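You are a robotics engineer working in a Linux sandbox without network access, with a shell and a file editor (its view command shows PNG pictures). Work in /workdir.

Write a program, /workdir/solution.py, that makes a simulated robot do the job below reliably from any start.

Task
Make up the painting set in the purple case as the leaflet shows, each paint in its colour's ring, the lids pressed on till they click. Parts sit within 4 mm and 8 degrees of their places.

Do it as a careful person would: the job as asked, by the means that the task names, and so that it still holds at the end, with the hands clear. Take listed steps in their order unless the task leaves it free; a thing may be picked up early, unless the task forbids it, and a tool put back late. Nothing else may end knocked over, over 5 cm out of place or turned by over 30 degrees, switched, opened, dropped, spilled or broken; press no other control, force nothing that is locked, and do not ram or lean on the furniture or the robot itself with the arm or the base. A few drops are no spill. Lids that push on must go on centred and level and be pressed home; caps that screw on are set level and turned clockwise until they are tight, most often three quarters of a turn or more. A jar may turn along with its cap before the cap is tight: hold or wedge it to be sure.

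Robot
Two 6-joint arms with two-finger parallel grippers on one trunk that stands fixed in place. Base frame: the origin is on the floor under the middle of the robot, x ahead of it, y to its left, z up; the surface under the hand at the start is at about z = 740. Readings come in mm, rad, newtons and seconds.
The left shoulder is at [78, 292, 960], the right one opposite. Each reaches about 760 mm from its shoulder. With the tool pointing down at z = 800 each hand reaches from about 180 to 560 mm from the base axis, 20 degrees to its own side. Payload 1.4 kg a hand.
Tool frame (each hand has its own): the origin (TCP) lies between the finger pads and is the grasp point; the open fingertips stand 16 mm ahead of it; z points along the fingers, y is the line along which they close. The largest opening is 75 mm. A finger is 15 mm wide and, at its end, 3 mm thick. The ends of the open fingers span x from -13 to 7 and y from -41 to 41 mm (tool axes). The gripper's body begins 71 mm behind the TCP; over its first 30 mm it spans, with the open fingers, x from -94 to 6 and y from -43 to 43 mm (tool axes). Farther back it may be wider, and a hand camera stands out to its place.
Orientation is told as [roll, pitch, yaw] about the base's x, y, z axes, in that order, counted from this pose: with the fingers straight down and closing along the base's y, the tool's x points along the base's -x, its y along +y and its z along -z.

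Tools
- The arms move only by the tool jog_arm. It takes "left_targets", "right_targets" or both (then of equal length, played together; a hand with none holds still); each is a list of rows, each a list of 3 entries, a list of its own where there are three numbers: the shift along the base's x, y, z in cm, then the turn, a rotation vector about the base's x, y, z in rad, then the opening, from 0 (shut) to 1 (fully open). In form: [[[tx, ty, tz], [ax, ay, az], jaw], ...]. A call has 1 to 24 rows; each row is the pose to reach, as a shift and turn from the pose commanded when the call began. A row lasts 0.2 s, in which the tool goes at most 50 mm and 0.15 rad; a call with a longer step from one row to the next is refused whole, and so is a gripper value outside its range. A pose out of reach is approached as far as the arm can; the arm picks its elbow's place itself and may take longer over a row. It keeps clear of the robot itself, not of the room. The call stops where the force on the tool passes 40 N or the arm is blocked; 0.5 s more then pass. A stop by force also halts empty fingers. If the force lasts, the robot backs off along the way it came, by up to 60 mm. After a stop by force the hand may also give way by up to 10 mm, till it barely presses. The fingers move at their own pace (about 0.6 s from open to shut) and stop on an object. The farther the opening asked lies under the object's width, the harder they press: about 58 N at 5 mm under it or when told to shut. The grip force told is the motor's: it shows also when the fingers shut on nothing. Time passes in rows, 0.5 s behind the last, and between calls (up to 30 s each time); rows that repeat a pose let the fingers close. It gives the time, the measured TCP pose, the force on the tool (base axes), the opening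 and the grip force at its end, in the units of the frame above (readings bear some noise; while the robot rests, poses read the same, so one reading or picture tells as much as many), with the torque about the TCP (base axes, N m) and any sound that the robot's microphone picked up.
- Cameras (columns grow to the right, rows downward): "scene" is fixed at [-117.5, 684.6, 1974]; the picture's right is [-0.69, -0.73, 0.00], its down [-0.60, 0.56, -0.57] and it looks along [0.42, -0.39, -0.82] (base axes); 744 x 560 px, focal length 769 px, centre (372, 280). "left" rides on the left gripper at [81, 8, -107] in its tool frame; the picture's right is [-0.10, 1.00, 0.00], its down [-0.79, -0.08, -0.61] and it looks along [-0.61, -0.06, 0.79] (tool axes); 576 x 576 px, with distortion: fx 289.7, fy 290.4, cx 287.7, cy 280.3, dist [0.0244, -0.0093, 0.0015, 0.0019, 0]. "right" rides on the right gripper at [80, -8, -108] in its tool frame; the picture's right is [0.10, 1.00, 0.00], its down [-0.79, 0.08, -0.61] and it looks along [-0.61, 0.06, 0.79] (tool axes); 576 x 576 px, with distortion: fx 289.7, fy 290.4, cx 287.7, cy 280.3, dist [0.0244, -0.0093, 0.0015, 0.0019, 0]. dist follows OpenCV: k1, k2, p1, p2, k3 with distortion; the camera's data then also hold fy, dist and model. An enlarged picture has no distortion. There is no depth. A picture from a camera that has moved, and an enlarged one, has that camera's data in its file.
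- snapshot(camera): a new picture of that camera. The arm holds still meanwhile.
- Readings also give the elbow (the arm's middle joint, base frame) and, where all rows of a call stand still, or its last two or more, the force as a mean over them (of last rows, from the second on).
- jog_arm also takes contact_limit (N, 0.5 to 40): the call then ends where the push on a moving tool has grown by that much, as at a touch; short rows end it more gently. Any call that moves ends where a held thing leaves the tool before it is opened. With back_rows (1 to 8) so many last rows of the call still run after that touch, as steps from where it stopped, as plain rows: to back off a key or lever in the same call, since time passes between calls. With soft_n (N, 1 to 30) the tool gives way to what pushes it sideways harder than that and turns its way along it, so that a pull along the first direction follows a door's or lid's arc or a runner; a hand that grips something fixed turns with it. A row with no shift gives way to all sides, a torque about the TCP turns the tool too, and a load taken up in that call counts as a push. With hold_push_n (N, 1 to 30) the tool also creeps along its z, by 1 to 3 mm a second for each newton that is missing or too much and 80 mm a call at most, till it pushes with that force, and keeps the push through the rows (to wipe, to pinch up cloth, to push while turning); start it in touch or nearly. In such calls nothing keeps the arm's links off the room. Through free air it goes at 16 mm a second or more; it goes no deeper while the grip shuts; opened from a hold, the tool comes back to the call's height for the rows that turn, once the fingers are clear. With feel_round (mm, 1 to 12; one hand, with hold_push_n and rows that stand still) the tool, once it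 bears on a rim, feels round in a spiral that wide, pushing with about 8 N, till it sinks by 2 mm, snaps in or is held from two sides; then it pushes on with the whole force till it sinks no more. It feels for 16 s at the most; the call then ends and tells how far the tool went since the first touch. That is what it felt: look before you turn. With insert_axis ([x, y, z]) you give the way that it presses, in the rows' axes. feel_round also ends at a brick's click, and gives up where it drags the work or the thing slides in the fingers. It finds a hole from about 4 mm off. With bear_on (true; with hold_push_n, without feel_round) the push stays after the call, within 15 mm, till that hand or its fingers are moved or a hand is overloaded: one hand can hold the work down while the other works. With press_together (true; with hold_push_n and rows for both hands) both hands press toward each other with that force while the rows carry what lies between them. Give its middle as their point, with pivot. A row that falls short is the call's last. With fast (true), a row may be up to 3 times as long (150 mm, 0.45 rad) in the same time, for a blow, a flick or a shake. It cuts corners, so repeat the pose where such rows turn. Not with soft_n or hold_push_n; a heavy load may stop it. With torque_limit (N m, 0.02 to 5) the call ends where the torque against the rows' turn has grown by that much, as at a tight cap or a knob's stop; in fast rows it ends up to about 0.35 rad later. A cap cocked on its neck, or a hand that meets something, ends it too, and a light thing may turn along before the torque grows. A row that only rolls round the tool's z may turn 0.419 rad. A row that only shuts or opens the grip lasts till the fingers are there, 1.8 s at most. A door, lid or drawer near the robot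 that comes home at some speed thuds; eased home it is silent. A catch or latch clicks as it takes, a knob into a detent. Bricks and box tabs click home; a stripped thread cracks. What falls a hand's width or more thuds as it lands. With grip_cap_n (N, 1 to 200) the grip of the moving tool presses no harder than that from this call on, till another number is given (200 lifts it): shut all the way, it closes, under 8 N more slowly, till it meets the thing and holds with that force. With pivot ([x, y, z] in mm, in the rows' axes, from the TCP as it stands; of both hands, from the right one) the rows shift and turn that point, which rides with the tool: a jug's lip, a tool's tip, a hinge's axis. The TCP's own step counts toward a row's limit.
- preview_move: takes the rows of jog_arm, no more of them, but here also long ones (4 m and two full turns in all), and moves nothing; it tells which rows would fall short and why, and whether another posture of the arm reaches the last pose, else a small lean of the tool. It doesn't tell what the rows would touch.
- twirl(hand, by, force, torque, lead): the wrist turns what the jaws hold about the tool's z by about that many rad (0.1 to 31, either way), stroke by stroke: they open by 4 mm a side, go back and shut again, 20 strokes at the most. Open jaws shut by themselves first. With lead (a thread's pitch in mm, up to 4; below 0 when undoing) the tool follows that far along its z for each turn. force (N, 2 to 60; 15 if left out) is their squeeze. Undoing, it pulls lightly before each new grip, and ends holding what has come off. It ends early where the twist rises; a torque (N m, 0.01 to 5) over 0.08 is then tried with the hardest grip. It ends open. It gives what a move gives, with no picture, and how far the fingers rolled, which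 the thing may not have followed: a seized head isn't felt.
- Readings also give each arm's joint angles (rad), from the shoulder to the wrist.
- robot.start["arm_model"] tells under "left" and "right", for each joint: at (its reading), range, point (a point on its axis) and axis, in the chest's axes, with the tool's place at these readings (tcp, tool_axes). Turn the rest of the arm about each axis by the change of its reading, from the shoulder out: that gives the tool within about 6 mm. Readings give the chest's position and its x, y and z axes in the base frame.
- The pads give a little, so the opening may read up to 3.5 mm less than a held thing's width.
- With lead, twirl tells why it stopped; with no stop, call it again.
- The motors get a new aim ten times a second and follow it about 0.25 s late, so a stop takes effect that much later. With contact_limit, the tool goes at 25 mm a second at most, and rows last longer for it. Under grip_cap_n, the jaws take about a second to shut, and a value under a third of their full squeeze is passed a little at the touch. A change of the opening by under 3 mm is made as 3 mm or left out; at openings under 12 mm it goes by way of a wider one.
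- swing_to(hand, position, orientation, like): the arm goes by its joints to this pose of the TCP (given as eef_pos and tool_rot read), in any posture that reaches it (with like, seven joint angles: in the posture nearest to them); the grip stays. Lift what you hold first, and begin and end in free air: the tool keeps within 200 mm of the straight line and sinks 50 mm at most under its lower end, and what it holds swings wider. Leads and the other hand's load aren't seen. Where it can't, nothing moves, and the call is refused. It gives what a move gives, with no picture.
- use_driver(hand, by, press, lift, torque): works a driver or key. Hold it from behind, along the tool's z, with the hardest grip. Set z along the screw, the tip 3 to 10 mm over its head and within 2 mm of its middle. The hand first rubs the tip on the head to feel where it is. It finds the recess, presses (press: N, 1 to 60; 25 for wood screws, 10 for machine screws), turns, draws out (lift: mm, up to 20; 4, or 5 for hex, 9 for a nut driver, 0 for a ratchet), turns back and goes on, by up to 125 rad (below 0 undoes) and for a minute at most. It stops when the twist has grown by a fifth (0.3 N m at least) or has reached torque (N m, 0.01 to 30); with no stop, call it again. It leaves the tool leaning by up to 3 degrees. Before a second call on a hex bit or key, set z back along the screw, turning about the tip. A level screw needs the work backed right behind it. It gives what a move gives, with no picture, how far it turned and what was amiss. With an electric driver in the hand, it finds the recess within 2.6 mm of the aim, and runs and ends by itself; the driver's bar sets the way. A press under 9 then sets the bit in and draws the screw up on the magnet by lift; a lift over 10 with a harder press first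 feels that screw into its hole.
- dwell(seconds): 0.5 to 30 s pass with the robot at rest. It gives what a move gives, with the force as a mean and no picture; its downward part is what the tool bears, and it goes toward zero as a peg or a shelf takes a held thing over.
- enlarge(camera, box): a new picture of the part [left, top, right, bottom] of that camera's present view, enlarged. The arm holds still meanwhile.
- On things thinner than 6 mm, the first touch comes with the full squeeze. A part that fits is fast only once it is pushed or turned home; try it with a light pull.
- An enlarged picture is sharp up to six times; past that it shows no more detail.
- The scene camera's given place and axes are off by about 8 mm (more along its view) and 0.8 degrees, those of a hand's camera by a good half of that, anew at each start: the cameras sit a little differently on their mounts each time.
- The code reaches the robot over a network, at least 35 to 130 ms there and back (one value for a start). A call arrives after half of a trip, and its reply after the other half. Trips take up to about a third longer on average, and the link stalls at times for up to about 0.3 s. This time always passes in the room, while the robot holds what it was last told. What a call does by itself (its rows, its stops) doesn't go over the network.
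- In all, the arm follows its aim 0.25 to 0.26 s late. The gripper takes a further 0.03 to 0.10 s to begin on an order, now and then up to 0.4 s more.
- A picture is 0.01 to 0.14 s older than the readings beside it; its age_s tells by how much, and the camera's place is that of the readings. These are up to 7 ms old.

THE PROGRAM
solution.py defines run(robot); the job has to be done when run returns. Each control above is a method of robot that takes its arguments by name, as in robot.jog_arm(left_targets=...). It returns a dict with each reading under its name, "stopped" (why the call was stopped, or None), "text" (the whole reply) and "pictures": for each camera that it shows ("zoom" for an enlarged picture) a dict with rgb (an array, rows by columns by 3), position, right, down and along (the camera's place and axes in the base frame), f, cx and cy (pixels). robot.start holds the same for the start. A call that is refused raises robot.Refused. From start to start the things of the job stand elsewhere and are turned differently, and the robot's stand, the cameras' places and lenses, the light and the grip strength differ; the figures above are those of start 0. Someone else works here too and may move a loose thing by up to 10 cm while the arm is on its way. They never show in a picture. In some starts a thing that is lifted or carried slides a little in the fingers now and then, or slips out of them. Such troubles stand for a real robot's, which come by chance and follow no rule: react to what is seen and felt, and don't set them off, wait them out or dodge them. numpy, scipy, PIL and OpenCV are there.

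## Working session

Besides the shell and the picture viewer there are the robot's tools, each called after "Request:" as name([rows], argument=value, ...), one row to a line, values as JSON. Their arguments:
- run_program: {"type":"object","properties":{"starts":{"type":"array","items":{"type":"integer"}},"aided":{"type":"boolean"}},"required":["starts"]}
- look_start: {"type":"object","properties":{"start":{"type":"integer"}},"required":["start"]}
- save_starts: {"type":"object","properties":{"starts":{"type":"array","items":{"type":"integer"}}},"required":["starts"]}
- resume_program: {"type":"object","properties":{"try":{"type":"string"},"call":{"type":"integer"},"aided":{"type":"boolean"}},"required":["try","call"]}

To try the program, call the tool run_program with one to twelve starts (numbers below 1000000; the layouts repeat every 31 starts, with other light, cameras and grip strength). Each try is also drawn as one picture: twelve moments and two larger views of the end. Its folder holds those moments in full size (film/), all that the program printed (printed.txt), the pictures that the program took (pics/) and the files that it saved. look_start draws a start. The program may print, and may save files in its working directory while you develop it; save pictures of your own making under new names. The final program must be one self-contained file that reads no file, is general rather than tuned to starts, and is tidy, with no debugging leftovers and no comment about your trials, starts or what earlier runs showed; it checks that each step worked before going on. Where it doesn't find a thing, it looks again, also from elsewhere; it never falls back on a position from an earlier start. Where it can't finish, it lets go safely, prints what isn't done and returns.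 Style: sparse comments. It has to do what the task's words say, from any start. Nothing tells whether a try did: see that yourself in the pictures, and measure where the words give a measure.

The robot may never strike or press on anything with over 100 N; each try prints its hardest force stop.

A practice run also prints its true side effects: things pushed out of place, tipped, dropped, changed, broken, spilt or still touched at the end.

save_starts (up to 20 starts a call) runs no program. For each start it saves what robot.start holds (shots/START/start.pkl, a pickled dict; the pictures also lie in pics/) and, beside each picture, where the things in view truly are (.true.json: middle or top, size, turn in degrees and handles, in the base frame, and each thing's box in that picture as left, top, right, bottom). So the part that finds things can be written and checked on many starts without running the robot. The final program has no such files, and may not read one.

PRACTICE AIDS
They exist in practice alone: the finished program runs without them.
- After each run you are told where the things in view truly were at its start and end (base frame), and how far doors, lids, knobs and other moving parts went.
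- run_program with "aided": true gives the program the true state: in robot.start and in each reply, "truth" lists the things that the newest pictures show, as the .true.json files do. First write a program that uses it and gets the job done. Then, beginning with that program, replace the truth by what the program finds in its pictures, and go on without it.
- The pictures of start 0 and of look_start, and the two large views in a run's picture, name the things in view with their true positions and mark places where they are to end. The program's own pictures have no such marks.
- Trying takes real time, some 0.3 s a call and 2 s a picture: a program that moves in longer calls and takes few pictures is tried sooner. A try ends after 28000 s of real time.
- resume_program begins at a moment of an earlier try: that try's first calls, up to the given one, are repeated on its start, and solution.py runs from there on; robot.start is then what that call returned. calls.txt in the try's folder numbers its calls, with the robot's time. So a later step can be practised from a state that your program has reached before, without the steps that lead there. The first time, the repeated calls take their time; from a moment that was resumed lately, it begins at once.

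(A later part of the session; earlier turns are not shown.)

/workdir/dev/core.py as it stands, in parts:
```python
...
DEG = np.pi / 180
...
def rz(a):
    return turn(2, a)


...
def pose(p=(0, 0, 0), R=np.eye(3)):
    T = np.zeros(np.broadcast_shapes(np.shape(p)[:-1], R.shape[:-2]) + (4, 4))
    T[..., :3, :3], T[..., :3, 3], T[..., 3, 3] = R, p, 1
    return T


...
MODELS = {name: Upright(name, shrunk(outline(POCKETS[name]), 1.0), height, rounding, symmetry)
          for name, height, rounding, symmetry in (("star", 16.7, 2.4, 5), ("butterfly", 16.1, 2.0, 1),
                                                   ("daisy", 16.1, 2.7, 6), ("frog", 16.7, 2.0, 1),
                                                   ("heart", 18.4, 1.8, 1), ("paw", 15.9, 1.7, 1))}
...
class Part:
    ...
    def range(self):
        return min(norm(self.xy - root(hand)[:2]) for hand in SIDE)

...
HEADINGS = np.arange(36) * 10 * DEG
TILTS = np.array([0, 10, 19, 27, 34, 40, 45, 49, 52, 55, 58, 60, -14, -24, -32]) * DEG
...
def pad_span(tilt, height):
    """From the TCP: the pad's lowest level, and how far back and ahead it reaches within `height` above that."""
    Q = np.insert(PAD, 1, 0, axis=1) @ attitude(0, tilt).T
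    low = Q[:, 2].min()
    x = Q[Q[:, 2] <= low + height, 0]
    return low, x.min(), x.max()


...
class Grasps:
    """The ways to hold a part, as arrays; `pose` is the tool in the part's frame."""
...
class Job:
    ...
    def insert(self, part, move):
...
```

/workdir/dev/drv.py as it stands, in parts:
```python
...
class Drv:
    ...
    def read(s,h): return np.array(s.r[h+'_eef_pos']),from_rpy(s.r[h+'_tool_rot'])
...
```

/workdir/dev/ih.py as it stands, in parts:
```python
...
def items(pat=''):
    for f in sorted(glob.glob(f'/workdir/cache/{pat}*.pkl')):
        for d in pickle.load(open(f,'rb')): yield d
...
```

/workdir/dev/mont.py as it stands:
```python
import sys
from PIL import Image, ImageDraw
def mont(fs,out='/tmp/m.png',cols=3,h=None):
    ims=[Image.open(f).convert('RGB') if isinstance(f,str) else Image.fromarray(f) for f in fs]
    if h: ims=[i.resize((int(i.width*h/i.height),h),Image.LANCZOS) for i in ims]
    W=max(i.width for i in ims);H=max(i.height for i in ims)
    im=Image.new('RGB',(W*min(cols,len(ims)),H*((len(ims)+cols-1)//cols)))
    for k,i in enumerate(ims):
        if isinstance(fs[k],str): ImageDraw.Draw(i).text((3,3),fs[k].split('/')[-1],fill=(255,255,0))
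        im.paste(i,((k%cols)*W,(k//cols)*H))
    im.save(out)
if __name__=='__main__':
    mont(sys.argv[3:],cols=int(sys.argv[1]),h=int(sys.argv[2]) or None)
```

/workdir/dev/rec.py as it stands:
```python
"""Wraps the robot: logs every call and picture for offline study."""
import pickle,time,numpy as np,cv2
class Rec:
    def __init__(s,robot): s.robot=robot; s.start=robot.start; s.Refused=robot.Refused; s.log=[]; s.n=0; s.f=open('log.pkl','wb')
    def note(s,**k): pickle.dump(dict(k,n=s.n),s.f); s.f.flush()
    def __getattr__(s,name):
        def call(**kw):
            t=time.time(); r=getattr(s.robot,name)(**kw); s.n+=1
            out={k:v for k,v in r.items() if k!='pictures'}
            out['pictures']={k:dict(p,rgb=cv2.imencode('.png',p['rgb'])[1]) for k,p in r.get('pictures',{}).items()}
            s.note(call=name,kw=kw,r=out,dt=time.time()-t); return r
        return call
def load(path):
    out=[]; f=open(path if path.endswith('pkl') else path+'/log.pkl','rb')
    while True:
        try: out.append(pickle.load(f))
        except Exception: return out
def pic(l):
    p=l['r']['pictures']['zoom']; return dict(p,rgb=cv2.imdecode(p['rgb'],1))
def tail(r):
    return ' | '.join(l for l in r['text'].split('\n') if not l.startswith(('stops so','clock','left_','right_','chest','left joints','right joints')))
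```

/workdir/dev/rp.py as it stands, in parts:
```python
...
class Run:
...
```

```bash
cd /workdir; cat dev/tr.py | head -30; python3 dev/tr.py 039_start24 lid | tail -30; awk -F'[][]' '$2>=284' runs/039_start24/notes.txt | grep -v "seated\|case " | cut -c1-170 | head -60
```

```text
"""tr.py RUN: changes in the true state along an aided run"""
import sys; sys.path.insert(0,'/workdir/dev')
from rec import *; import glob
d=glob.glob('/workdir/runs/'+sys.argv[1]+'*')[0]; seen={}
for l in load(d):
    for t in l.get('r',{}).get('truth') or []:
        k=t['name']; v=tuple(t['centre'])+(t['yaw'],)
        if len(sys.argv)>2 and not any(a in k for a in sys.argv[2:]): continue
        if v not in seen.setdefault(k,[]):
            if seen[k]: print(l['n'],k,v,{a:b for a,b in t.items() if a not in('name','centre','yaw','box','size')})
            seen[k].append(v)
1 paint pot lid (587.0, -109.0, 746.0, -130.0) {'tilt': 0, 'foot_top_z': [740.0, 752.0]}
291 paint pot lid (341.0, -191.0, 746.0, 52.0) {'tilt': 0, 'foot_top_z': [740.0, 752.0]}
304 paint pot lid (308.0, 83.0, 795.0, 55.0) {'tilt': 11, 'foot_top_z': [785.0, 805.0]}
307 paint pot lid (310.0, 82.0, 776.0, 55.0) {'tilt': 1, 'foot_top_z': [770.0, 783.0]}
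308 paint pot lid (310.0, 81.0, 775.0, 55.0) {'tilt': 0, 'foot_top_z': [769.0, 781.0]}
317 paint pot lid (586.0, -108.0, 746.0, -129.0) {'tilt': 0, 'foot_top_z': [740.0, 752.0]}
319 paint pot lid (474.0, 88.0, 796.0, -156.0) {'tilt': 11, 'foot_top_z': [787.0, 805.0]}
322 paint pot lid (477.0, 92.0, 776.0, -156.0) {'tilt': 0, 'foot_top_z': [770.0, 782.0]}
323 paint pot lid (478.0, 92.0, 775.0, -156.0) {'tilt': 0, 'foot_top_z': [769.0, 781.0]}
[286] PLAN lid [ 393.3 -198.2] right 0.00 pink 4.00
[289] lying lid [ 2.   2.5 -1.4] 738.62 0.99 0.99 1.00
[290] lying lid [-0. -0. -0.] 738.61 1.00 1.00 1.00
[290] PLAN lid [ 395.2 -195.7] right 0.00 pink 4.00
[292] confirm lid [-0.   0.  -0.1] [ 0.1 -0.  -0. ] 0.00 0.03 1.00
[292] SETBACK lid it does not show between the f
[296] closer lid [ 342.3 -191.8  738.4] 0.89 ('lid', np.float64(0.9968021328870688))
[296] scan right lost []
[296] PLAN lid [ 341.6 -192.3] right 0.00 pink 4.00
[298] lying lid [-0.   1.2 -0.7] 739.02 1.00 1.00 1.00
[299] lying lid [-0.   0.   0.1] 739.08 0.99 0.99 1.00
[299] PLAN lid [ 341.6 -191. ] right 0.00 pink 4.00
[301] confirm lid [ 0.2 -0.2 -0.5] [ 0.2  0.2 -0. ] 0.95 0.89 1.00
[301] around [ 0.1 -0.4 -0.3] -0.17 [ 0.1 -0.3  0.1] miss [-0.1 -0.2  0.1] [0.4 0.4 0.6]
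[302] gripped 34.10 34.97 21.70
[303] in hand [-0.6 -0.1  0.1] [ 0.3  0.3 -0. ] 1.00 0.92 1
[303] sides [ 0.1 -0.1]
[305] in hand [-0.   0.   0.1] [-0.1 -0.2  0. ] 0.86 0.93 2
[306] poise [-0.9  1.2  0.3] [ 0.5 -0.2  0.1] miss [0.1 0.6 0.8]
[306] confirm pink [-0.1 -0.1  0.3] [-0.   0.2  0. ] 0.86 0.87 0.38
[307] EDGE lid u [-0.7  0.7] end [ 0.8 -0.8 -7.7] [-0.3 -0.2  0.1]
[307] PRESS 22
[310] PLAN lid [ 592.3 -110.2] right 27.00 yellow 4.47
[313] lying lid [-6.4  2.3  3. ] 739.15 1.00 1.00 1.00
[314] lying lid [ 0.  0. -0.] 739.12 1.00 1.00 1.00
[314] PLAN lid [ 585.9 -107.9] right 27.00 yellow 4.47
[316] confirm lid [ 0.1 -0.2 -0.1] [ 0.3 -0.2 -0. ] 0.98 0.78 1.00
[316] around [ 1.6 -0.6  0.1] -1.63 [-0.2 -0.2 -0.1] miss [ 1.5 -0.4  0.3] [0.4 0.5 0.9]
[317] gripped 34.80 34.97 22.00
[318] in hand [1.  0.3 0.5] [ 0.4 -0.2  0. ] 1.00 0.80 0
[318] sides [inf 0.6]
[320] in hand [-0.1 -0.  -0. ] [-0.  0. -0.] 0.52 0.95 1
[321] poise [0.6 1.6 0. ] [ 0.  -0.1 -0. ] miss [0.2 0.2 0.4]
[321] confirm yellow [ 0.5  0.3 -0.3] [-0.4 -0.  -0. ] 0.96 0.90 0.72
[322] EDGE lid u [-0.9 -0.4] end [ 1.5 -1.  -7.5] [ 0.2 -0.4 -0.1]
[322] PRESS 22
[325] PLAN lid [187.3 -72.3] right 32.00 green 6.93
[327] lying lid [-0.4 -1.2  3.4] 738.71 1.00 1.00 1.00
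[328] lying lid [-0.  -0.  -0.1] 738.62 1.00 1.00 1.00
[328] PLAN lid [186.9 -73.5] right 32.00 green 9.93
[330] confirm lid [ 0.4 -0.3 -0.2] [-0.  0. -0.] 0.96 0.88 1.00
[330] around [1.6 0.4 0.5] 0.40 [ 0.2 -0.3  0.1] miss [1.2 0.7 0.7] [0.5 0.4 0. ]
[331] gripped 34.30 34.96 25.50
[332] in hand [-0.2 -0.6 -0. ] [ 0.1 -0.2  0. ] 0.88 0.84 0
[332] sides [ 1.1 -0. ]
[335] in hand [ 0. -0.  0.] [-0.2 -0.1  0. ] 0.88 0.90 0
[336] poise [-0.1  2.9  4. ] [ 0.6 -0.1  0.4] miss [0.6 0.7 2.4]
[336] confirm green [0. 0. 0.] [0. 0. 0.] 0.00 0.00 0.00
[337] EDGE lid u [-0.4  0.9] end [ 0.6 -1.4 -9.4] [-0.6  0.   0. ]
[337] PRESS 22
[340] SETBACK lid there is no way to take it
[346] closer lid [185.1  45.5 738.1] 0.98 ('lid', np.float64(0.9897583020815562))
[346] scan right lost []
[346] SETBACK lid there is no way to take it
[354] closer lid [185.4  45.5 737.9] 0.94 ('lid', np.float64(0.9891080044111608))
[354] scan right lost []
[354] SETBACK lid there is no way to take it
[362] closer lid [184.9  46.  737.9] 0.95 ('lid', np.float64(0.9888617328725033))
[362] scan right lost []
[362] SETBACK lid there is no way to take it
```

```bash
cd /workdir && python3 dev/tr.py 039_start103 star frog | tail -50; awk -F'[][]' '$2>=176 && $2<=285' runs/039_start103/notes.txt | grep -v "case " | cut -c1-170
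```

```text
58 chunky plaster star (674.0, 594.0, 749.0, -80.0) {'tilt': 0, 'foot_top_z': [740.0, 758.0]}
60 chunky plaster star (667.0, 584.0, 749.0, -80.0) {'tilt': 0, 'foot_top_z': [740.0, 758.0]}
62 chunky plaster star (659.0, 574.0, 749.0, -80.0) {'tilt': 0, 'foot_top_z': [740.0, 758.0]}
75 chunky plaster star (649.0, 572.0, 749.0, -81.0) {'tilt': 0, 'foot_top_z': [740.0, 758.0]}
77 chunky plaster star (636.0, 573.0, 749.0, -80.0) {'tilt': 0, 'foot_top_z': [740.0, 758.0]}
79 chunky plaster star (623.0, 573.0, 749.0, -80.0) {'tilt': 0, 'foot_top_z': [740.0, 758.0]}
106 chunky plaster star (603.0, 462.0, 752.0, -98.0) {'tilt': 0, 'foot_top_z': [743.0, 761.0]}
133 chunky plaster star (603.0, 461.0, 752.0, -98.0) {'tilt': 1, 'foot_top_z': [743.0, 761.0]}
135 chunky plaster star (627.0, 114.0, 776.0, -103.0) {'tilt': 9, 'foot_top_z': [764.0, 788.0]}
138 chunky plaster star (626.0, 110.0, 760.0, -103.0) {'tilt': 0, 'foot_top_z': [751.0, 769.0]}
139 chunky plaster star (626.0, 110.0, 757.0, -102.0) {'tilt': 0, 'foot_top_z': [748.0, 766.0]}
175 chunky plaster frog (341.0, 113.0, 749.0, -98.0) {'tilt': 0, 'foot_top_z': [740.0, 758.0]}
182 chunky plaster frog (341.0, 113.0, 749.0, -99.0) {'tilt': 0, 'foot_top_z': [740.0, 758.0]}
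184 chunky plaster frog (619.0, 177.0, 782.0, -174.0) {'tilt': 9, 'foot_top_z': [768.0, 795.0]}
185 chunky plaster frog (617.0, 175.0, 776.0, -174.0) {'tilt': 8, 'foot_top_z': [762.0, 789.0]}
187 chunky plaster frog (617.0, 175.0, 775.0, -174.0) {'tilt': 8, 'foot_top_z': [762.0, 789.0]}
188 chunky plaster frog (633.0, 154.0, 765.0, 129.0) {'tilt': 0, 'foot_top_z': [756.0, 774.0]}
189 chunky plaster frog (635.0, 151.0, 765.0, 129.0) {'tilt': 0, 'foot_top_z': [756.0, 774.0]}
208 chunky plaster star (626.0, 110.0, 757.0, -103.0) {'tilt': 0, 'foot_top_z': [748.0, 766.0]}
208 chunky plaster frog (635.0, 150.0, 765.0, 129.0) {'tilt': 0, 'foot_top_z': [756.0, 774.0]}
210 chunky plaster frog (626.0, 151.0, 765.0, 119.0) {'tilt': 0, 'foot_top_z': [756.0, 774.0]}
225 chunky plaster star (625.0, 109.0, 757.0, -102.0) {'tilt': 0, 'foot_top_z': [748.0, 766.0]}
225 chunky plaster frog (629.0, 150.0, 765.0, 111.0) {'tilt': 1, 'foot_top_z': [756.0, 775.0]}
227 chunky plaster star (624.0, 109.0, 757.0, -102.0) {'tilt': 0, 'foot_top_z': [748.0, 766.0]}
227 chunky plaster frog (626.0, 168.0, 764.0, 121.0) {'tilt': 18, 'foot_top_z': [747.0, 781.0]}
240 chunky plaster frog (624.0, 167.0, 764.0, 119.0) {'tilt': 17, 'foot_top_z': [747.0, 780.0]}
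249 chunky plaster frog (624.0, 169.0, 763.0, 121.0) {'tilt': 16, 'foot_top_z': [747.0, 780.0]}
251 chunky plaster frog (621.0, 169.0, 797.0, 121.0) {'tilt': 16, 'foot_top_z': [781.0, 813.0]}
252 chunky plaster frog (515.0, 271.0, 767.0, 60.0) {'tilt': 3, 'foot_top_z': [757.0, 778.0]}
254 chunky plaster frog (519.0, 270.0, 750.0, 60.0) {'tilt': 1, 'foot_top_z': [740.0, 759.0]}
255 chunky plaster frog (519.0, 270.0, 749.0, 60.0) {'tilt': 0, 'foot_top_z': [740.0, 758.0]}
266 chunky plaster frog (437.0, 256.0, 749.0, 60.0) {'tilt': 0, 'foot_top_z': [740.0, 758.0]}
280 chunky plaster frog (434.0, 257.0, 749.0, 60.0) {'tilt': 0, 'foot_top_z': [740.0, 758.0]}
282 chunky plaster frog (620.0, 178.0, 792.0, -175.0) {'tilt': 8, 'foot_top_z': [778.0, 805.0]}
283 chunky plaster frog (616.0, 175.0, 775.0, -175.0) {'tilt': 7, 'foot_top_z': [763.0, 788.0]}
286 chunky plaster star (623.0, 109.0, 757.0, -102.0) {'tilt': 0, 'foot_top_z': [748.0, 766.0]}
286 chunky plaster frog (616.0, 172.0, 758.0, -174.0) {'tilt': 1, 'foot_top_z': [749.0, 768.0]}
287 chunky plaster frog (616.0, 172.0, 757.0, -174.0) {'tilt': 0, 'foot_top_z': [748.0, 766.0]}
361 chunky plaster star (622.0, 107.0, 757.0, -102.0) {'tilt': 0, 'foot_top_z': [748.0, 766.0]}
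361 chunky plaster frog (615.0, 171.0, 757.0, -175.0) {'tilt': 0, 'foot_top_z': [748.0, 766.0]}
380 chunky plaster star (621.0, 107.0, 757.0, -102.0) {'tilt': 0, 'foot_top_z': [748.0, 766.0]}
380 chunky plaster frog (614.0, 170.0, 757.0, -175.0) {'tilt': 0, 'foot_top_z': [748.0, 766.0]}
414 chunky plaster star (620.0, 107.0, 757.0, -103.0) {'tilt': 0, 'foot_top_z': [748.0, 766.0]}
487 chunky plaster star (625.0, 110.0, 757.0, -102.0) {'tilt': 0, 'foot_top_z': [748.0, 766.0]}
487 chunky plaster frog (617.0, 173.0, 757.0, -174.0) {'tilt': 0, 'foot_top_z': [748.0, 766.0]}
[176] in hand [-0.9 -0.5  0.7] [ 0.1 -0.7 -0.5] 0.86 0.69 1
[176] REGRIP frog 0.93
[179] confirm frog [ 0.6  0.3 -0.1] [ 0.4 -1.   1. ] 0.85 0.67 1.00
[179] around [1.8 1.1 2.1] -0.33 [-0.2 -0.1  1. ] miss [1.1 0.9 2.2] [ 0.1 -2.4 -0. ]
[181] confirm frog [-0.4 -0.3 -0. ] [ 0.4 -1.1 -0.2] 0.84 0.64 1.00
[181] around [0.  0.8 0.2] 0.55 [-0.3 -0.2 -0.2] miss [0.4 1.1 0.2] [ 1.  -1.7  1.7]
[182] gripped 42.70 44.28 22.70
[183] in hand [-0.1  0.1  0.2] [ 0.2 -0.7 -0.4] 0.84 0.70 0
[183] sides [inf  1.]
[186] in hand [ 0.  0. -0.] [-0.2 -0.2  0.1] 0.83 0.79 0
[187] poise [-0.6 -1.   2.4] [ 0.3 -0.4  0.1] miss [ 0.8 -0.7  1.3]
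[188] STOP hest position: [0.0, 0.1, 960.2]
[189] SETBACK frog stopped in row 12 (left hand):
[189] EDGE frog u [-0.8  0.6] end [-3.3 -0.7 -7.9] [-4.7 -6.2  0.2]
[191] seated frog [-0.2 -0.3  0. ] [ 0.2 -0.2 -0.5] 0.04 1.00 -0.15
[193] seated frog [-0.3 -3.1  0.1] [ 1.3 -0.4  0.6] 0.11 1.00 -0.29
[195] seated frog [ 0.3 -2.9 -0.4] [0.6 0.4 0.3] 0.11 1.00 -0.48
[198] seated frog [ 0.2  0.8 -0.3] [-0.4  0.3 -1.7] 0.16 1.00 -0.47
[198] SETBACK frog it does not show in its place
[201] scan left lost ['frog']
[201] seated frog [ 0.1 -1.7  0. ] [ 0.5  0.1 -0.6] 0.08 1.00 -0.30
[202] closer frog [637.  151.2 755. ] 0.95 ('frog', np.float64(0.841176286515109))
[202] PLAN frog [636.8 151.3] left 40.00 frog 6.84
[204] lying frog [-0.4 -1.2  0.9] 755.85 0.80 0.83 1.00
[205] lying frog [-0.1  0.   0.1] 755.92 0.82 0.84 1.00
[205] PLAN frog [636.3 150.1] left 40.00 frog 6.86
[207] confirm frog [1.3 0.  0.4] [-0.6 -1.6  1.8] 0.79 0.63 0.70
[207] around [1.6 0.6 1.4] 1.47 [-0.  -0.2  1.8] miss [0.6 0.9 1.1] [-0.  -0.   0.7]
[208] gripped 35.00 36.36 22.80
[209] in hand [0.  0.7 0.2] [ 0.3 -2.  -0.2] 0.82 0.74 1
[209] sides [1.8 1.7]
[210] STOP chest position: [0.0, 0.1, 960.2]
[211] SETBACK frog stopped in row 5 (left hand): 
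[214] seated star [ 0.  -1.5  0.1] [ 0.6  0.6 -0.2] 0.91 1.00 1.00
[214] seated butterfly [ 0.7 -1.4 -0.3] [-0.3  0.1 -0.5] 0.93 1.00 1.00
[214] seated daisy [-0.4 -1.2 -0.1] [-0.1  0.2  0.4] 0.97 1.00 1.00
[214] seated heart [-0.1 -1.  -0.3] [ 0.2 -0.   0.6] 0.99 1.00 1.00
[214] seated paw [-1.  -0.6 -0.9] [ 0.4 -0.6  1.1] 0.95 1.00 1.00
[216] scan left lost ['frog']
[216] seated frog [-0.5 -0.5 -0.1] [ 0.2 -0.1 -0.2] 0.06 1.00 -0.03
[217] closer frog [628.5 153.4 755.2] 0.90 ('frog', np.float64(0.8059057609588178))
[217] PLAN frog [627.3 153.5] left 40.00 frog 9.31
[219] lying frog [ 0.2 -4.  -0. ] 756.02 0.82 0.83 1.00
[220] lying frog [-0.2  0.2  0.2] 756.20 0.82 0.83 1.00
[220] PLAN frog [627.2 149.7] left 40.00 frog 9.45
[222] confirm frog [0.9 0.5 0.9] [ 0.2 -0.5 -1.5] 0.72 0.58 0.70
[222] around [3.4 1.8 2.8] 3.81 [-0.2 -0.5 -1.5] miss [2.2 1.  2. ] [-0.2 -0.6 -0.9]
[224] confirm frog [-0.5 -0.9 -0.3] [-1.3 -0.7 -1.7] 0.70 0.71 0.74
[224] around [-1.3 -0.7 -1. ] -1.47 [-0.1 -0.  -1.9] miss [-1.2 -0.1 -0.7] [1.6 0.2 0.7]
[225] gripped 33.60 36.36 23.20
[226] in hand [ 1.4 -2.4 -0.6] [ 0.5 -1.7 -3.8] 0.84 0.82 3
[226] sides [2.7 1.7]
[227] STOP chest position: [0.0, 0.1, 960.2]
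[228] SETBACK frog stopped in row 5 (left hand): 
[231] seated star [-0.5 -2.6  0.2] [0.2 0.8 0.7] 0.98 1.00 1.00
[231] seated butterfly [ 1.  -2.1 -0.1] [-0.   0.1 -0.7] 0.94 1.00 1.00
[231] seated daisy [-0.  -1.9 -0.1] [-0.  -0.   0.2] 0.97 1.00 1.00
[231] seated heart [ 0.3 -1.8 -0.1] [ 0.1 -0.1  0.3] 0.99 1.00 1.00
[231] seated paw [-0.5 -1.2 -0.8] [ 0.3 -0.6  0.9] 0.96 1.00 1.00
[233] scan left lost ['frog']
[233] seated frog [0.7 1.6 0.1] [-0.2 -0.6 -0.1] 0.26 1.00 0.99
[234] closer frog [629.7 168.2 754.6] 0.96 ('frog', np.float64(0.9196539039737822))
[234] PLAN frog [629.4 168. ] left 40.00 frog 13.71
[236] lying frog [-0.9 -3.4  1.3] 756.02 0.87 0.87 1.00
[237] lying frog [ 0.3 -0.3 -0.6] 755.42 0.86 0.86 1.00
[237] PLAN frog [628.9 164.3] left 40.00 frog 13.87
[239] confirm frog [0.8 0.4 0.5] [-0.2  0.4  0.3] 0.48 0.41 0.71
[239] lying frog [ 1.   0.3 -0.7] 754.76 0.82 0.82 0.66
[239] around [1.9 1.4 1. ] 2.28 [-0.  -0.3  0.8] miss [1.  1.1 1.7] [-0.6 -0.1 -1. ]
[240] gripped 38.40 40.55 23.10
[241] in hand [-1.1  1.8  0.1] [-13.2 -13.2  -1.9] 0.86 0.70 3
[241] REGRIP frog 1.24
[244] confirm frog [-1.6  0.7  1.4] [-1.2  0.  -1.3] 0.63 0.43 0.70
[244] around [-0.7  0.7  2.7] 0.12 [-0.1 -0.4 -1.3] miss [ 1.  -0.1  1.3] [-0.6 -0.1 -1. ]
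[246] confirm frog [-0.   0.4  0.7] [-0.2 -0.5  0.6] 0.62 0.44 0.70
[246] around [2.6 0.1 4.4] 1.79 [-0.1 -0.6  0.6] miss [ 2.6 -0.2  3.7] [ 0.2 -0.2 -0. ]
[248] confirm frog [-0.  -0.4 -0. ] [-0.  -0.5 -0.4] 0.62 0.50 0.72
[248] around [-1.2  0.  -0.9] -0.75 [-0.1 -0.4 -0.4] miss [-1.2  0.4 -0.8] [ 2.3 -0.3  2.9]
[249] gripped 37.00 40.55 21.20
[250] in hand [ 1.5 -0.1 -2.7] [-14.6 -11.9   2.7] 0.89 0.73 4
[250] sides [inf inf]
[250] sides [inf inf]
[250] sides [inf inf]
[250] SETBACK frog its place is out of reach with
[253] in hand [-0.2  0.5  0.4] [ 1.7  0.7 -0.2] 0.86 0.71 1
[262] seated star [-1.  -1.1 -0.1] [0.5 0.6 0.6] 0.98 1.00 1.00
[262] seated butterfly [ 0.6 -1.1 -0.3] [-0.7  0.7 -1.1] 0.95 1.00 0.98
[262] seated daisy [-0.2 -1.3 -0.4] [-0.   0.3  0.3] 0.96 1.00 1.00
[262] seated heart [-0.2 -0.8 -0.3] [0.4 0.1 0.4] 1.00 1.00 1.00
[262] seated paw [-1.2 -0.6 -0.8] [ 0.2 -0.6  0.7] 0.95 1.00 0.99
[265] closer frog [523.  272.1 736.2] 0.86 ('frog', np.float64(0.8973428721953455))
[265] scan left lost []
[265] PLAN frog [521.5 272. ] left 45.00 frog 14.85
[267] SETBACK frog it is not where it was
[270] seated star [-1.  -1.2 -0.1] [0.4 1.  1.1] 0.97 1.00 1.00
[270] seated butterfly [ 0.6 -1.1 -0.3] [-0.4  0.3 -0.7] 0.94 1.00 1.00
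[270] seated daisy [-0.5 -1.1 -0.1] [-0.1 -0.1  0.5] 0.97 1.00 1.00
[270] seated heart [-0.3 -0.7 -0.3] [0.4 0.2 0.6] 0.99 1.00 1.00
[270] seated paw [-1.2 -0.4 -0.7] [ 0.4 -1.2  1.3] 0.94 1.00 1.00
[273] closer frog [438.8 258.2 737.5] 0.95 ('frog', np.float64(0.9317665401304188))
[273] scan left lost []
[273] PLAN frog [438.5 258.2] left 40.00 frog 16.03
[276] lying frog [-2.1 -2.1  1.8] 740.11 0.83 0.84 1.00
[277] lying frog [-0.1 -0.1 -0.1] 740.01 0.86 0.87 1.00
[277] PLAN frog [436.3 256. ] left 40.00 frog 15.99
[279] confirm frog [ 0.4 -0.3 -0.1] [-1.3  0.6 -0.2] 0.80 0.65 1.00
[279] around [ 1.9  0.7 -0.8] 1.74 [-0.1 -0.2 -0.4] miss [ 1.5  1.1 -0.7] [ 0.8 -0.4  1.1]
[280] gripped 38.40 40.55 22.90
[281] in hand [ 0.8  0.5 -0.2] [-1.5  0.3  0.2] 0.84 0.61 2
[281] sides [inf 1.7]
[284] in hand [-0.2 -0.   0.2] [ 0.5 -0.6 -0. ] 0.78 0.75 1
[285] poise [-0.5 -1.5  1.8] [-0.4 -0.5  0.5] miss [ 1.  -0.7  1. ]
```

```bash
cd /workdir && cat dev/ff.py dev/pp.py; ls runs/039_start103/fit_01[78]* runs/039_start103/fit_020* runs/039_start103/fit_022*; python3 dev/mont.py 4 0 runs/039_start103/fit_0{181,183,186,207,209,224,226,281}.jpg; cat > /tmp/a.py <<'E'
import sys; sys.path.insert(0,'/workdir/dev')
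from rp import *
R=Run('039_start103')
for n in list(range(100,108))+list(range(182,191))+list(range(207,212))+list(range(224,229)):
    l=R.L[n]; r=l['r']; print(n,l['call'],r['left_eef_pos'],r['left_opening'],r['left_gripper_force'],r['left_force'],r.get('stopped'))
E
python3 /tmp/a.py
```

```text
"""ff.py RUN cols a b: montage of the fit pictures between two calls"""
import sys,glob; sys.path.insert(0,'/workdir/dev')
from mont import mont; import cv2
d=sorted(glob.glob('/workdir/runs/'+sys.argv[1]+'*'))[0]
a=list(map(int,sys.argv[3:])); ims=[cv2.imread(f)[...,::-1] for f in sorted(glob.glob(d+'/fit_*.jpg')) if any(x<=int(f[-8:-4])<=y for x,y in zip(a[::2],a[1::2]))]
mont(ims,cols=int(sys.argv[2]),h=None)
"""pp.py RUN cols height n n n : montage of the pictures of these calls"""
import sys; sys.path.insert(0,'/workdir/dev')
from rec import *; from mont import mont
import glob
d=sorted(glob.glob('/workdir/runs/'+sys.argv[1]+'*'))[0]; L={l['n']:l for l in load(d) if 'call' in l}
ims=[]
for n in map(int,sys.argv[4:]):
    while 'zoom' not in L[n]['r']['pictures']: n-=1
    im=pic(L[n])['rgb'].copy(); cv2.putText(im,str(n),(5,25),0,.9,(255,255,0),2); ims.append(im)
mont(ims,cols=int(sys.argv[2]),h=int(sys.argv[3]) or None)
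runs/039_start103/fit_0170.jpg
runs/039_start103/fit_0172.jpg
runs/039_start103/fit_0174.jpg
runs/039_start103/fit_0176.jpg
runs/039_start103/fit_0179.jpg
runs/039_start103/fit_0181.jpg
runs/039_start103/fit_0183.jpg
runs/039_start103/fit_0186.jpg
runs/039_start103/fit_0201.jpg
runs/039_start103/fit_0204.jpg
runs/039_start103/fit_0205.jpg
runs/039_start103/fit_0207.jpg
runs/039_start103/fit_0209.jpg
runs/039_start103/fit_0220.jpg
runs/039_start103/fit_0222.jpg
runs/039_start103/fit_0224.jpg
runs/039_start103/fit_0226.jpg
100 enlarge [619.2, 561.4, 791.9] 56.8 0.1 [-7.2, -2.1, 0.1] None
101 enlarge [619.2, 561.4, 791.9] 56.8 0.1 [-7.2, -2.1, 0.1] None
102 jog_arm [624.5, 559.8, 746.5] 56.8 0.0 [-5.7, -2.4, 2.4] None
103 enlarge [624.5, 559.8, 746.5] 56.8 0.0 [-5.7, -2.4, 2.4] None
104 jog_arm [625.4, 560.7, 748.5] 41.4 23.6 [-1.0, -1.2, 0.5] None
105 enlarge [625.4, 560.7, 748.5] 41.4 23.6 [-1.0, -1.2, 0.5] None
106 jog_arm [620.4, 390.6, 780.9] 25.4 0.1 [-1.6, -0.2, 0.4] stopped in row 9 (left hand): the held thing left the tool; the commanded pose is now the measured one
107 swing_to [620.0, 392.1, 781.1] 9.0 0.0 [0.5, 0.0, 0.6] None
182 jog_arm [340.6, 125.1, 762.7] 42.7 22.7 [1.5, -1.7, 0.7] None
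183 enlarge [340.6, 125.1, 762.7] 42.7 22.7 [1.5, -1.7, 0.7] None
184 jog_arm [618.4, 182.2, 782.0] 42.7 22.0 [0.3, 0.6, 1.0] None
185 jog_arm [616.1, 180.6, 776.4] 42.7 22.3 [4.3, -0.9, 0.0] None
186 enlarge [616.1, 180.6, 776.4] 42.7 22.3 [4.3, -0.9, 0.0] None
187 enlarge [616.1, 180.6, 776.4] 42.7 22.3 [4.3, -0.9, 0.0] None
188 jog_arm [610.3, 179.4, 759.0] 17.0 0.1 [-0.9, -0.3, 2.6] stopped in row 12 (left hand): the held thing left the tool; the commanded pose is now the measured one
189 swing_to [610.4, 179.7, 759.6] 0.0 12.5 [5.9, -1.0, -2.0] None
190 jog_arm [609.4, 182.0, 794.2] 8.0 0.0 [6.0, -1.2, -2.4] None
207 enlarge [629.0, 161.0, 766.1] 51.0 0.1 [1.0, 0.1, 1.4] None
208 jog_arm [629.4, 161.1, 765.9] 35.0 22.8 [-0.5, 0.4, 0.1] None
209 enlarge [629.4, 161.1, 765.9] 35.0 22.8 [-0.5, 0.4, 0.1] None
210 jog_arm [621.5, 165.2, 782.3] 0.0 5.0 [-4.9, 0.7, 0.0] stopped in row 5 (left hand): the held thing left the tool; the commanded pose is now the measured one
211 swing_to [621.6, 165.5, 782.4] 0.0 5.2 [-0.7, -0.1, -0.3] None
224 enlarge [626.5, 163.7, 770.4] 50.6 0.0 [-1.4, -0.3, 0.9] None
225 jog_arm [626.1, 165.0, 769.4] 33.6 23.2 [-9.6, 2.1, -0.2] None
226 enlarge [626.1, 165.0, 769.4] 33.6 23.2 [-9.6, 2.1, -0.2] None
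227 jog_arm [621.7, 166.1, 793.3] 0.0 24.6 [0.2, 0.7, 0.0] stopped in row 5 (left hand): the held thing left the tool; the commanded pose is now the measured one
228 swing_to [621.8, 166.5, 793.4] 0.0 24.3 [1.5, 0.4, 1.0] None
```

View /tmp/m.png

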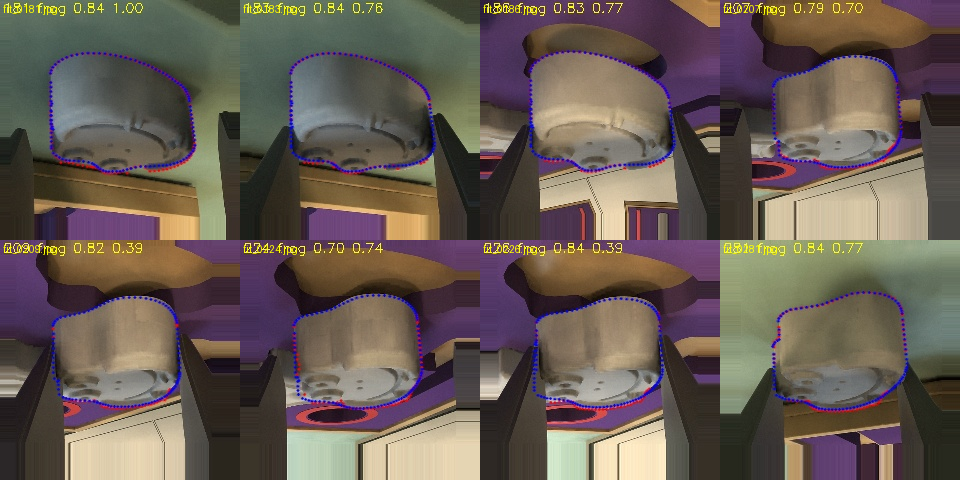

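```bash
cd /workdir && cat > dev/lo.py <<'E'
"""lo.py PREFIX..: grips and whether the part was lost afterwards"""
import sys,glob,re,collections
T=collections.defaultdict(list)
for p in sys.argv[1:]:
  for d in sorted(glob.glob('/workdir/runs/'+p+'*')):
    try: L=open(d+'/notes.txt').read().split('\n')
    except: continue
    plan=None; g=None
    for l in L:
        w=l.split()
        if ' PLAN ' in l: plan=l; name=w[2]; tilt=w[-3] if w[-3][0].isdigit() and '.' in w[-3] else w[-4]
        if ' gripped ' in l: g=[d[-12:],w[0],name,tilt,float(w[2]),float(w[3]),plan.split()[-1],'']; T[name].append(g)
        if 'SETBACK' in l and g and ('stopped' in l and 'lid' not in l or 'missed' in l or 'show in the' in l or 'left' in l): g[-1]=l; print(*g); g=None
for k,v in T.items():
    if k in('frog','butterfly','heart','paw','star','daisy'):
        c=collections.Counter(round(g[5]) for g in v); b=collections.Counter(round(g[5]) for g in v if g[-1])
        print(k,len(v),{w:(c[w],b[w]) for w in sorted(c)})
E
python3 dev/lo.py 026 027 028 029 030 037 039
```

```text
/026_start24 [289] brush 12.00 9.1 10.0 0.18 [352] SETBACK brush stopped in row 6 (left hand): 
/026_start24 [371] brush 36.00 0.0 10.0 2.77 [371] SETBACK brush the fingers missed it
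/030_start41 [124] star 52.00 40.4 41.44 15.33 [135] SETBACK star stopped in row 21 (left hand):
/030_start41 [196] heart 19.00 52.9 54.39 0.18 [199] SETBACK heart stopped in row 5 (left hand): 
/030_start41 [229] butterfly 27.00 52.8 54.13 0.87 [232] SETBACK butterfly stopped in row 9 (left hand): 
/030_start52 [127] heart 0.00 50.2 51.42 0.00 [130] SETBACK heart stopped in row 12 (left hand):
/030_start57 [123] heart 19.00 52.4 54.0 0.12 [126] SETBACK heart stopped in row 18 (left hand):
/037_start39 [117] butterfly 34.00 38.6 40.47 1.87 [120] SETBACK butterfly stopped in row 16 (left hand):
/037_start57 [81] paw 0.00 0.6 42.09 0.02 [81] SETBACK paw the fingers missed it
/037_start59 [105] daisy 0.00 38.8 39.85 0.00 [108] SETBACK daisy stopped in row 9 (left hand): 
/037_start67 [101] butterfly 49.00 0.4 52.88 14.52 [101] SETBACK butterfly the fingers missed it
/037_start67 [212] butterfly 45.00 35.9 41.37 14.17 [212] SETBACK butterfly the fingers missed it
/037_start69 [128] butterfly 27.00 50.5 52.88 1.32 [131] SETBACK butterfly stopped in row 24 (right hand)
/037_start72 [62] star 52.00 40.3 41.44 15.47 [91] SETBACK star stopped in row 21 (left hand):
039_start100 [131] butterfly 27.00 47.4 52.88 1.33 [131] SETBACK butterfly the fingers missed it
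039_start103 [104] star 45.00 41.4 42.32 5.71 [107] SETBACK star stopped in row 9 (left hand): 
039_start103 [182] frog 34.00 42.7 44.28 1.67 [189] SETBACK frog stopped in row 12 (left hand):
039_start103 [208] frog 40.00 35.0 36.36 6.86 [211] SETBACK frog stopped in row 5 (left hand): 
039_start103 [225] frog 40.00 33.6 36.36 9.45 [228] SETBACK frog stopped in row 5 (left hand): 
/039_start98 [69] butterfly 49.00 21.8 52.88 11.00 [69] SETBACK butterfly the fingers missed it
butterfly 71 {34: (1, 0), 35: (3, 0), 40: (2, 1), 41: (6, 1), 52: (3, 0), 53: (36, 4), 54: (20, 1)}
paw 56 {41: (10, 0), 42: (19, 1), 46: (19, 0), 47: (8, 0)}
heart 61 {51: (31, 1), 53: (3, 0), 54: (24, 2), 55: (3, 0)}
frog 58 {36: (2, 2), 38: (16, 0), 39: (1, 0), 41: (4, 0), 44: (6, 1), 45: (6, 0), 50: (1, 0), 51: (22, 0)}
daisy 52 {40: (48, 1), 43: (1, 0), 44: (3, 0)}
star 52 {41: (2, 2), 42: (50, 1)}
```

```bash
cd /workdir && cat > dev/gp.py <<'E'
import sys; sys.path.insert(0,'/workdir/dev')
from rp import *
ims=[]
def draw(m,g,i):
    im=np.full((300,300,3),255,np.uint8); H=HEADINGS[g.heading[i]]; t=TILTS[g.tilt[i]]; G=pose(R=rz(-H))@g.pose[i]
    px=lambda P:np.round((P[:,:2]*[4,-4]+150)*8).astype(np.int32)
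    cv2.polylines(im,[px(m.rim@rz(H)[:2,:2])],True,(0,0,0),1,cv2.LINE_AA,3)
    low,b,a=pad_span(t,min(m.height-1.5-7,9)); y=G[1,3]
    for s in(1,-1): cv2.polylines(im,[px(np.array([[G[0,3]+b,y+s*g.width[i]/2],[G[0,3]+a,y+s*g.width[i]/2]]))],False,(255,0,0),2,cv2.LINE_AA,3)
    cv2.putText(im,f'{m.name} h{H/DEG:.0f} t{t/DEG:.0f} w{g.width[i]:.2f} c{g.cost[i]:.1f}',(3,14),0,.5,(0,0,255)); ims.append(im)
for a in sys.argv[1:]:
    n,w,t=a.split(':'); m=MODELS[n]; g=Grasps(m)
    k=np.flatnonzero((abs(g.width-float(w))<.02)&(abs(TILTS[g.tilt]/DEG-float(t))<1))
    for i in k[:2]: draw(m,g,i)
mont(ims,cols=6)
E
python3 dev/gp.py frog:36.36:40 frog:44.28:34 butterfly:52.88:27 butterfly:52.88:49 butterfly:41.37:45 butterfly:40.47:34 star:41.44:52 star:42.32:45 heart:54.39:19; awk -F'[][]' '$2>=122 && $2<=131' runs/039_start100/notes.txt | cut -c1-170;  awk -F'[][]' '$2>=57 && $2<=69' runs/039_start98/notes.txt | cut -c1-170; python3 dev/tr.py 039_start100 butterfly | head -8;  python3 dev/tr.py 039_start98 butterfly | head -12
```

```text
[122] gripped 51.80 52.88 22.40
[123] in hand [-0.   0.7  2.4] [-0.1 -0.5 -0.3] 0.85 0.75 1
[123] REGRIP butterfly 1.76
[126] confirm butterfly [-1.2  1.3  0.3] [-0.3  0.3  0.5] 0.85 0.70 1.00
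[126] around [-1.2  2.6  1. ] -1.61 [ 0.2 -0.2  0.4] miss [-0.   1.2  0.7] [-0.2  0.3  0.2]
[128] confirm butterfly [-0.2  0.1  0.1] [-0.3  0.4  0.1] 0.83 0.71 1.00
[128] around [0.2 1.  2.4] -0.98 [ 0.4 -0.2  0.1] miss [0.4 1.  2.3] [-0.2  1.3  0.8]
[130] confirm butterfly [ 0.  -0.3 -0.1] [-0.2  0.2 -0.1] 0.86 0.75 1.00
[130] around [ 0.6  0.2 -1. ] -0.47 [ 0.2 -0.6 -0.1] miss [ 0.6  0.5 -1. ] [0.1 2.  2.6]
[131] gripped 47.40 52.88 21.40
[131] SETBACK butterfly the fingers missed it
[57] lying butterfly [-0.2 -0.2 -0.3] 739.57 0.84 0.84 1.00
[57] PLAN butterfly [682.7 -14.6] right 49.00 butterfly 11.00
[59] confirm butterfly [ 0.4  0.6 -0.8] [ 1.2 -0.6 -1.2] 0.65 0.69 0.72
[59] around [ 2.   1.1 -0.7] -0.31 [ 0.3 -0.1 -1.3] miss [1.7 0.4 0.1] [0.5 0.6 3.7]
[60] gripped 51.50 52.88 26.10
[61] in hand [-11.8  -9.    7.2] [-0.   6.2 -3.4] 0.76 0.79 3
[61] REGRIP butterfly 8.68
[64] confirm butterfly [2.6 5.  3.4] [ 0.4 -0.  -0.5] 0.64 0.56 0.68
[64] around [4.  5.5 2.5] 2.45 [ 0.1 -0.4 -0.5] miss [ 1.5  0.5 -0.8] [0.5 0.6 3.7]
[66] confirm butterfly [-1.2  0.2  0.2] [ 1.8  0.5 -0.8] 0.64 0.54 0.72
[66] around [-0.6  1.   2.2] 1.20 [ 0.3 -0.5 -0.9] miss [0.7 0.8 2. ] [1.7 1.  3. ]
[68] confirm butterfly [-0.4 -0.3  1.5] [ 1.8  0.5 -1.3] 0.57 0.48 0.76
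[68] around [-1.6 -1.1 -2.5] -0.05 [-0.   0.  -1.5] miss [-1.1 -0.9 -4. ] [2.3 1.6 4.6]
[69] gripped 21.80 52.88 20.40
[69] SETBACK butterfly the fingers missed it
122 chunky plaster butterfly (344.0, 95.0, 751.0, 30.0) {'tilt': 0, 'foot_top_z': [742.0, 760.0]}
124 chunky plaster butterfly (344.0, 95.0, 749.0, 30.0) {'tilt': 0, 'foot_top_z': [740.0, 759.0]}
131 chunky plaster butterfly (346.0, 94.0, 750.0, 33.0) {'tilt': 2, 'foot_top_z': [740.0, 760.0]}
132 chunky plaster butterfly (346.0, 94.0, 749.0, 33.0) {'tilt': 0, 'foot_top_z': [740.0, 759.0]}
157 chunky plaster butterfly (345.0, 94.0, 749.0, 33.0) {'tilt': 0, 'foot_top_z': [740.0, 759.0]}
162 chunky plaster butterfly (347.0, 94.0, 749.0, 34.0) {'tilt': 0, 'foot_top_z': [740.0, 759.0]}
164 chunky plaster butterfly (579.0, -13.0, 782.0, -85.0) {'tilt': 9, 'foot_top_z': [769.0, 796.0]}
165 chunky plaster butterfly (576.0, -15.0, 774.0, -86.0) {'tilt': 9, 'foot_top_z': [760.0, 788.0]}
47 chunky plaster butterfly (709.0, -7.0, 749.0, -83.0) {'tilt': 0, 'foot_top_z': [740.0, 759.0]}
49 chunky plaster butterfly (696.0, -11.0, 749.0, -83.0) {'tilt': 0, 'foot_top_z': [740.0, 759.0]}
51 chunky plaster butterfly (685.0, -15.0, 749.0, -83.0) {'tilt': 0, 'foot_top_z': [740.0, 759.0]}
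53 chunky plaster butterfly (684.0, -16.0, 749.0, -83.0) {'tilt': 0, 'foot_top_z': [740.0, 759.0]}
60 chunky plaster butterfly (683.0, -15.0, 750.0, -82.0) {'tilt': 0, 'foot_top_z': [740.0, 759.0]}
62 chunky plaster butterfly (683.0, -15.0, 749.0, -82.0) {'tilt': 0, 'foot_top_z': [740.0, 759.0]}
69 chunky plaster butterfly (680.0, -17.0, 750.0, -69.0) {'tilt': 2, 'foot_top_z': [740.0, 760.0]}
70 chunky plaster butterfly (681.0, -17.0, 749.0, -69.0) {'tilt': 0, 'foot_top_z': [740.0, 759.0]}
81 chunky plaster butterfly (681.0, -17.0, 753.0, -69.0) {'tilt': 1, 'foot_top_z': [744.0, 763.0]}
82 chunky plaster butterfly (682.0, -17.0, 755.0, -69.0) {'tilt': 1, 'foot_top_z': [745.0, 764.0]}
83 chunky plaster butterfly (681.0, -18.0, 749.0, -70.0) {'tilt': 0, 'foot_top_z': [740.0, 759.0]}
90 chunky plaster butterfly (682.0, -18.0, 751.0, -70.0) {'tilt': 0, 'foot_top_z': [742.0, 761.0]}
```

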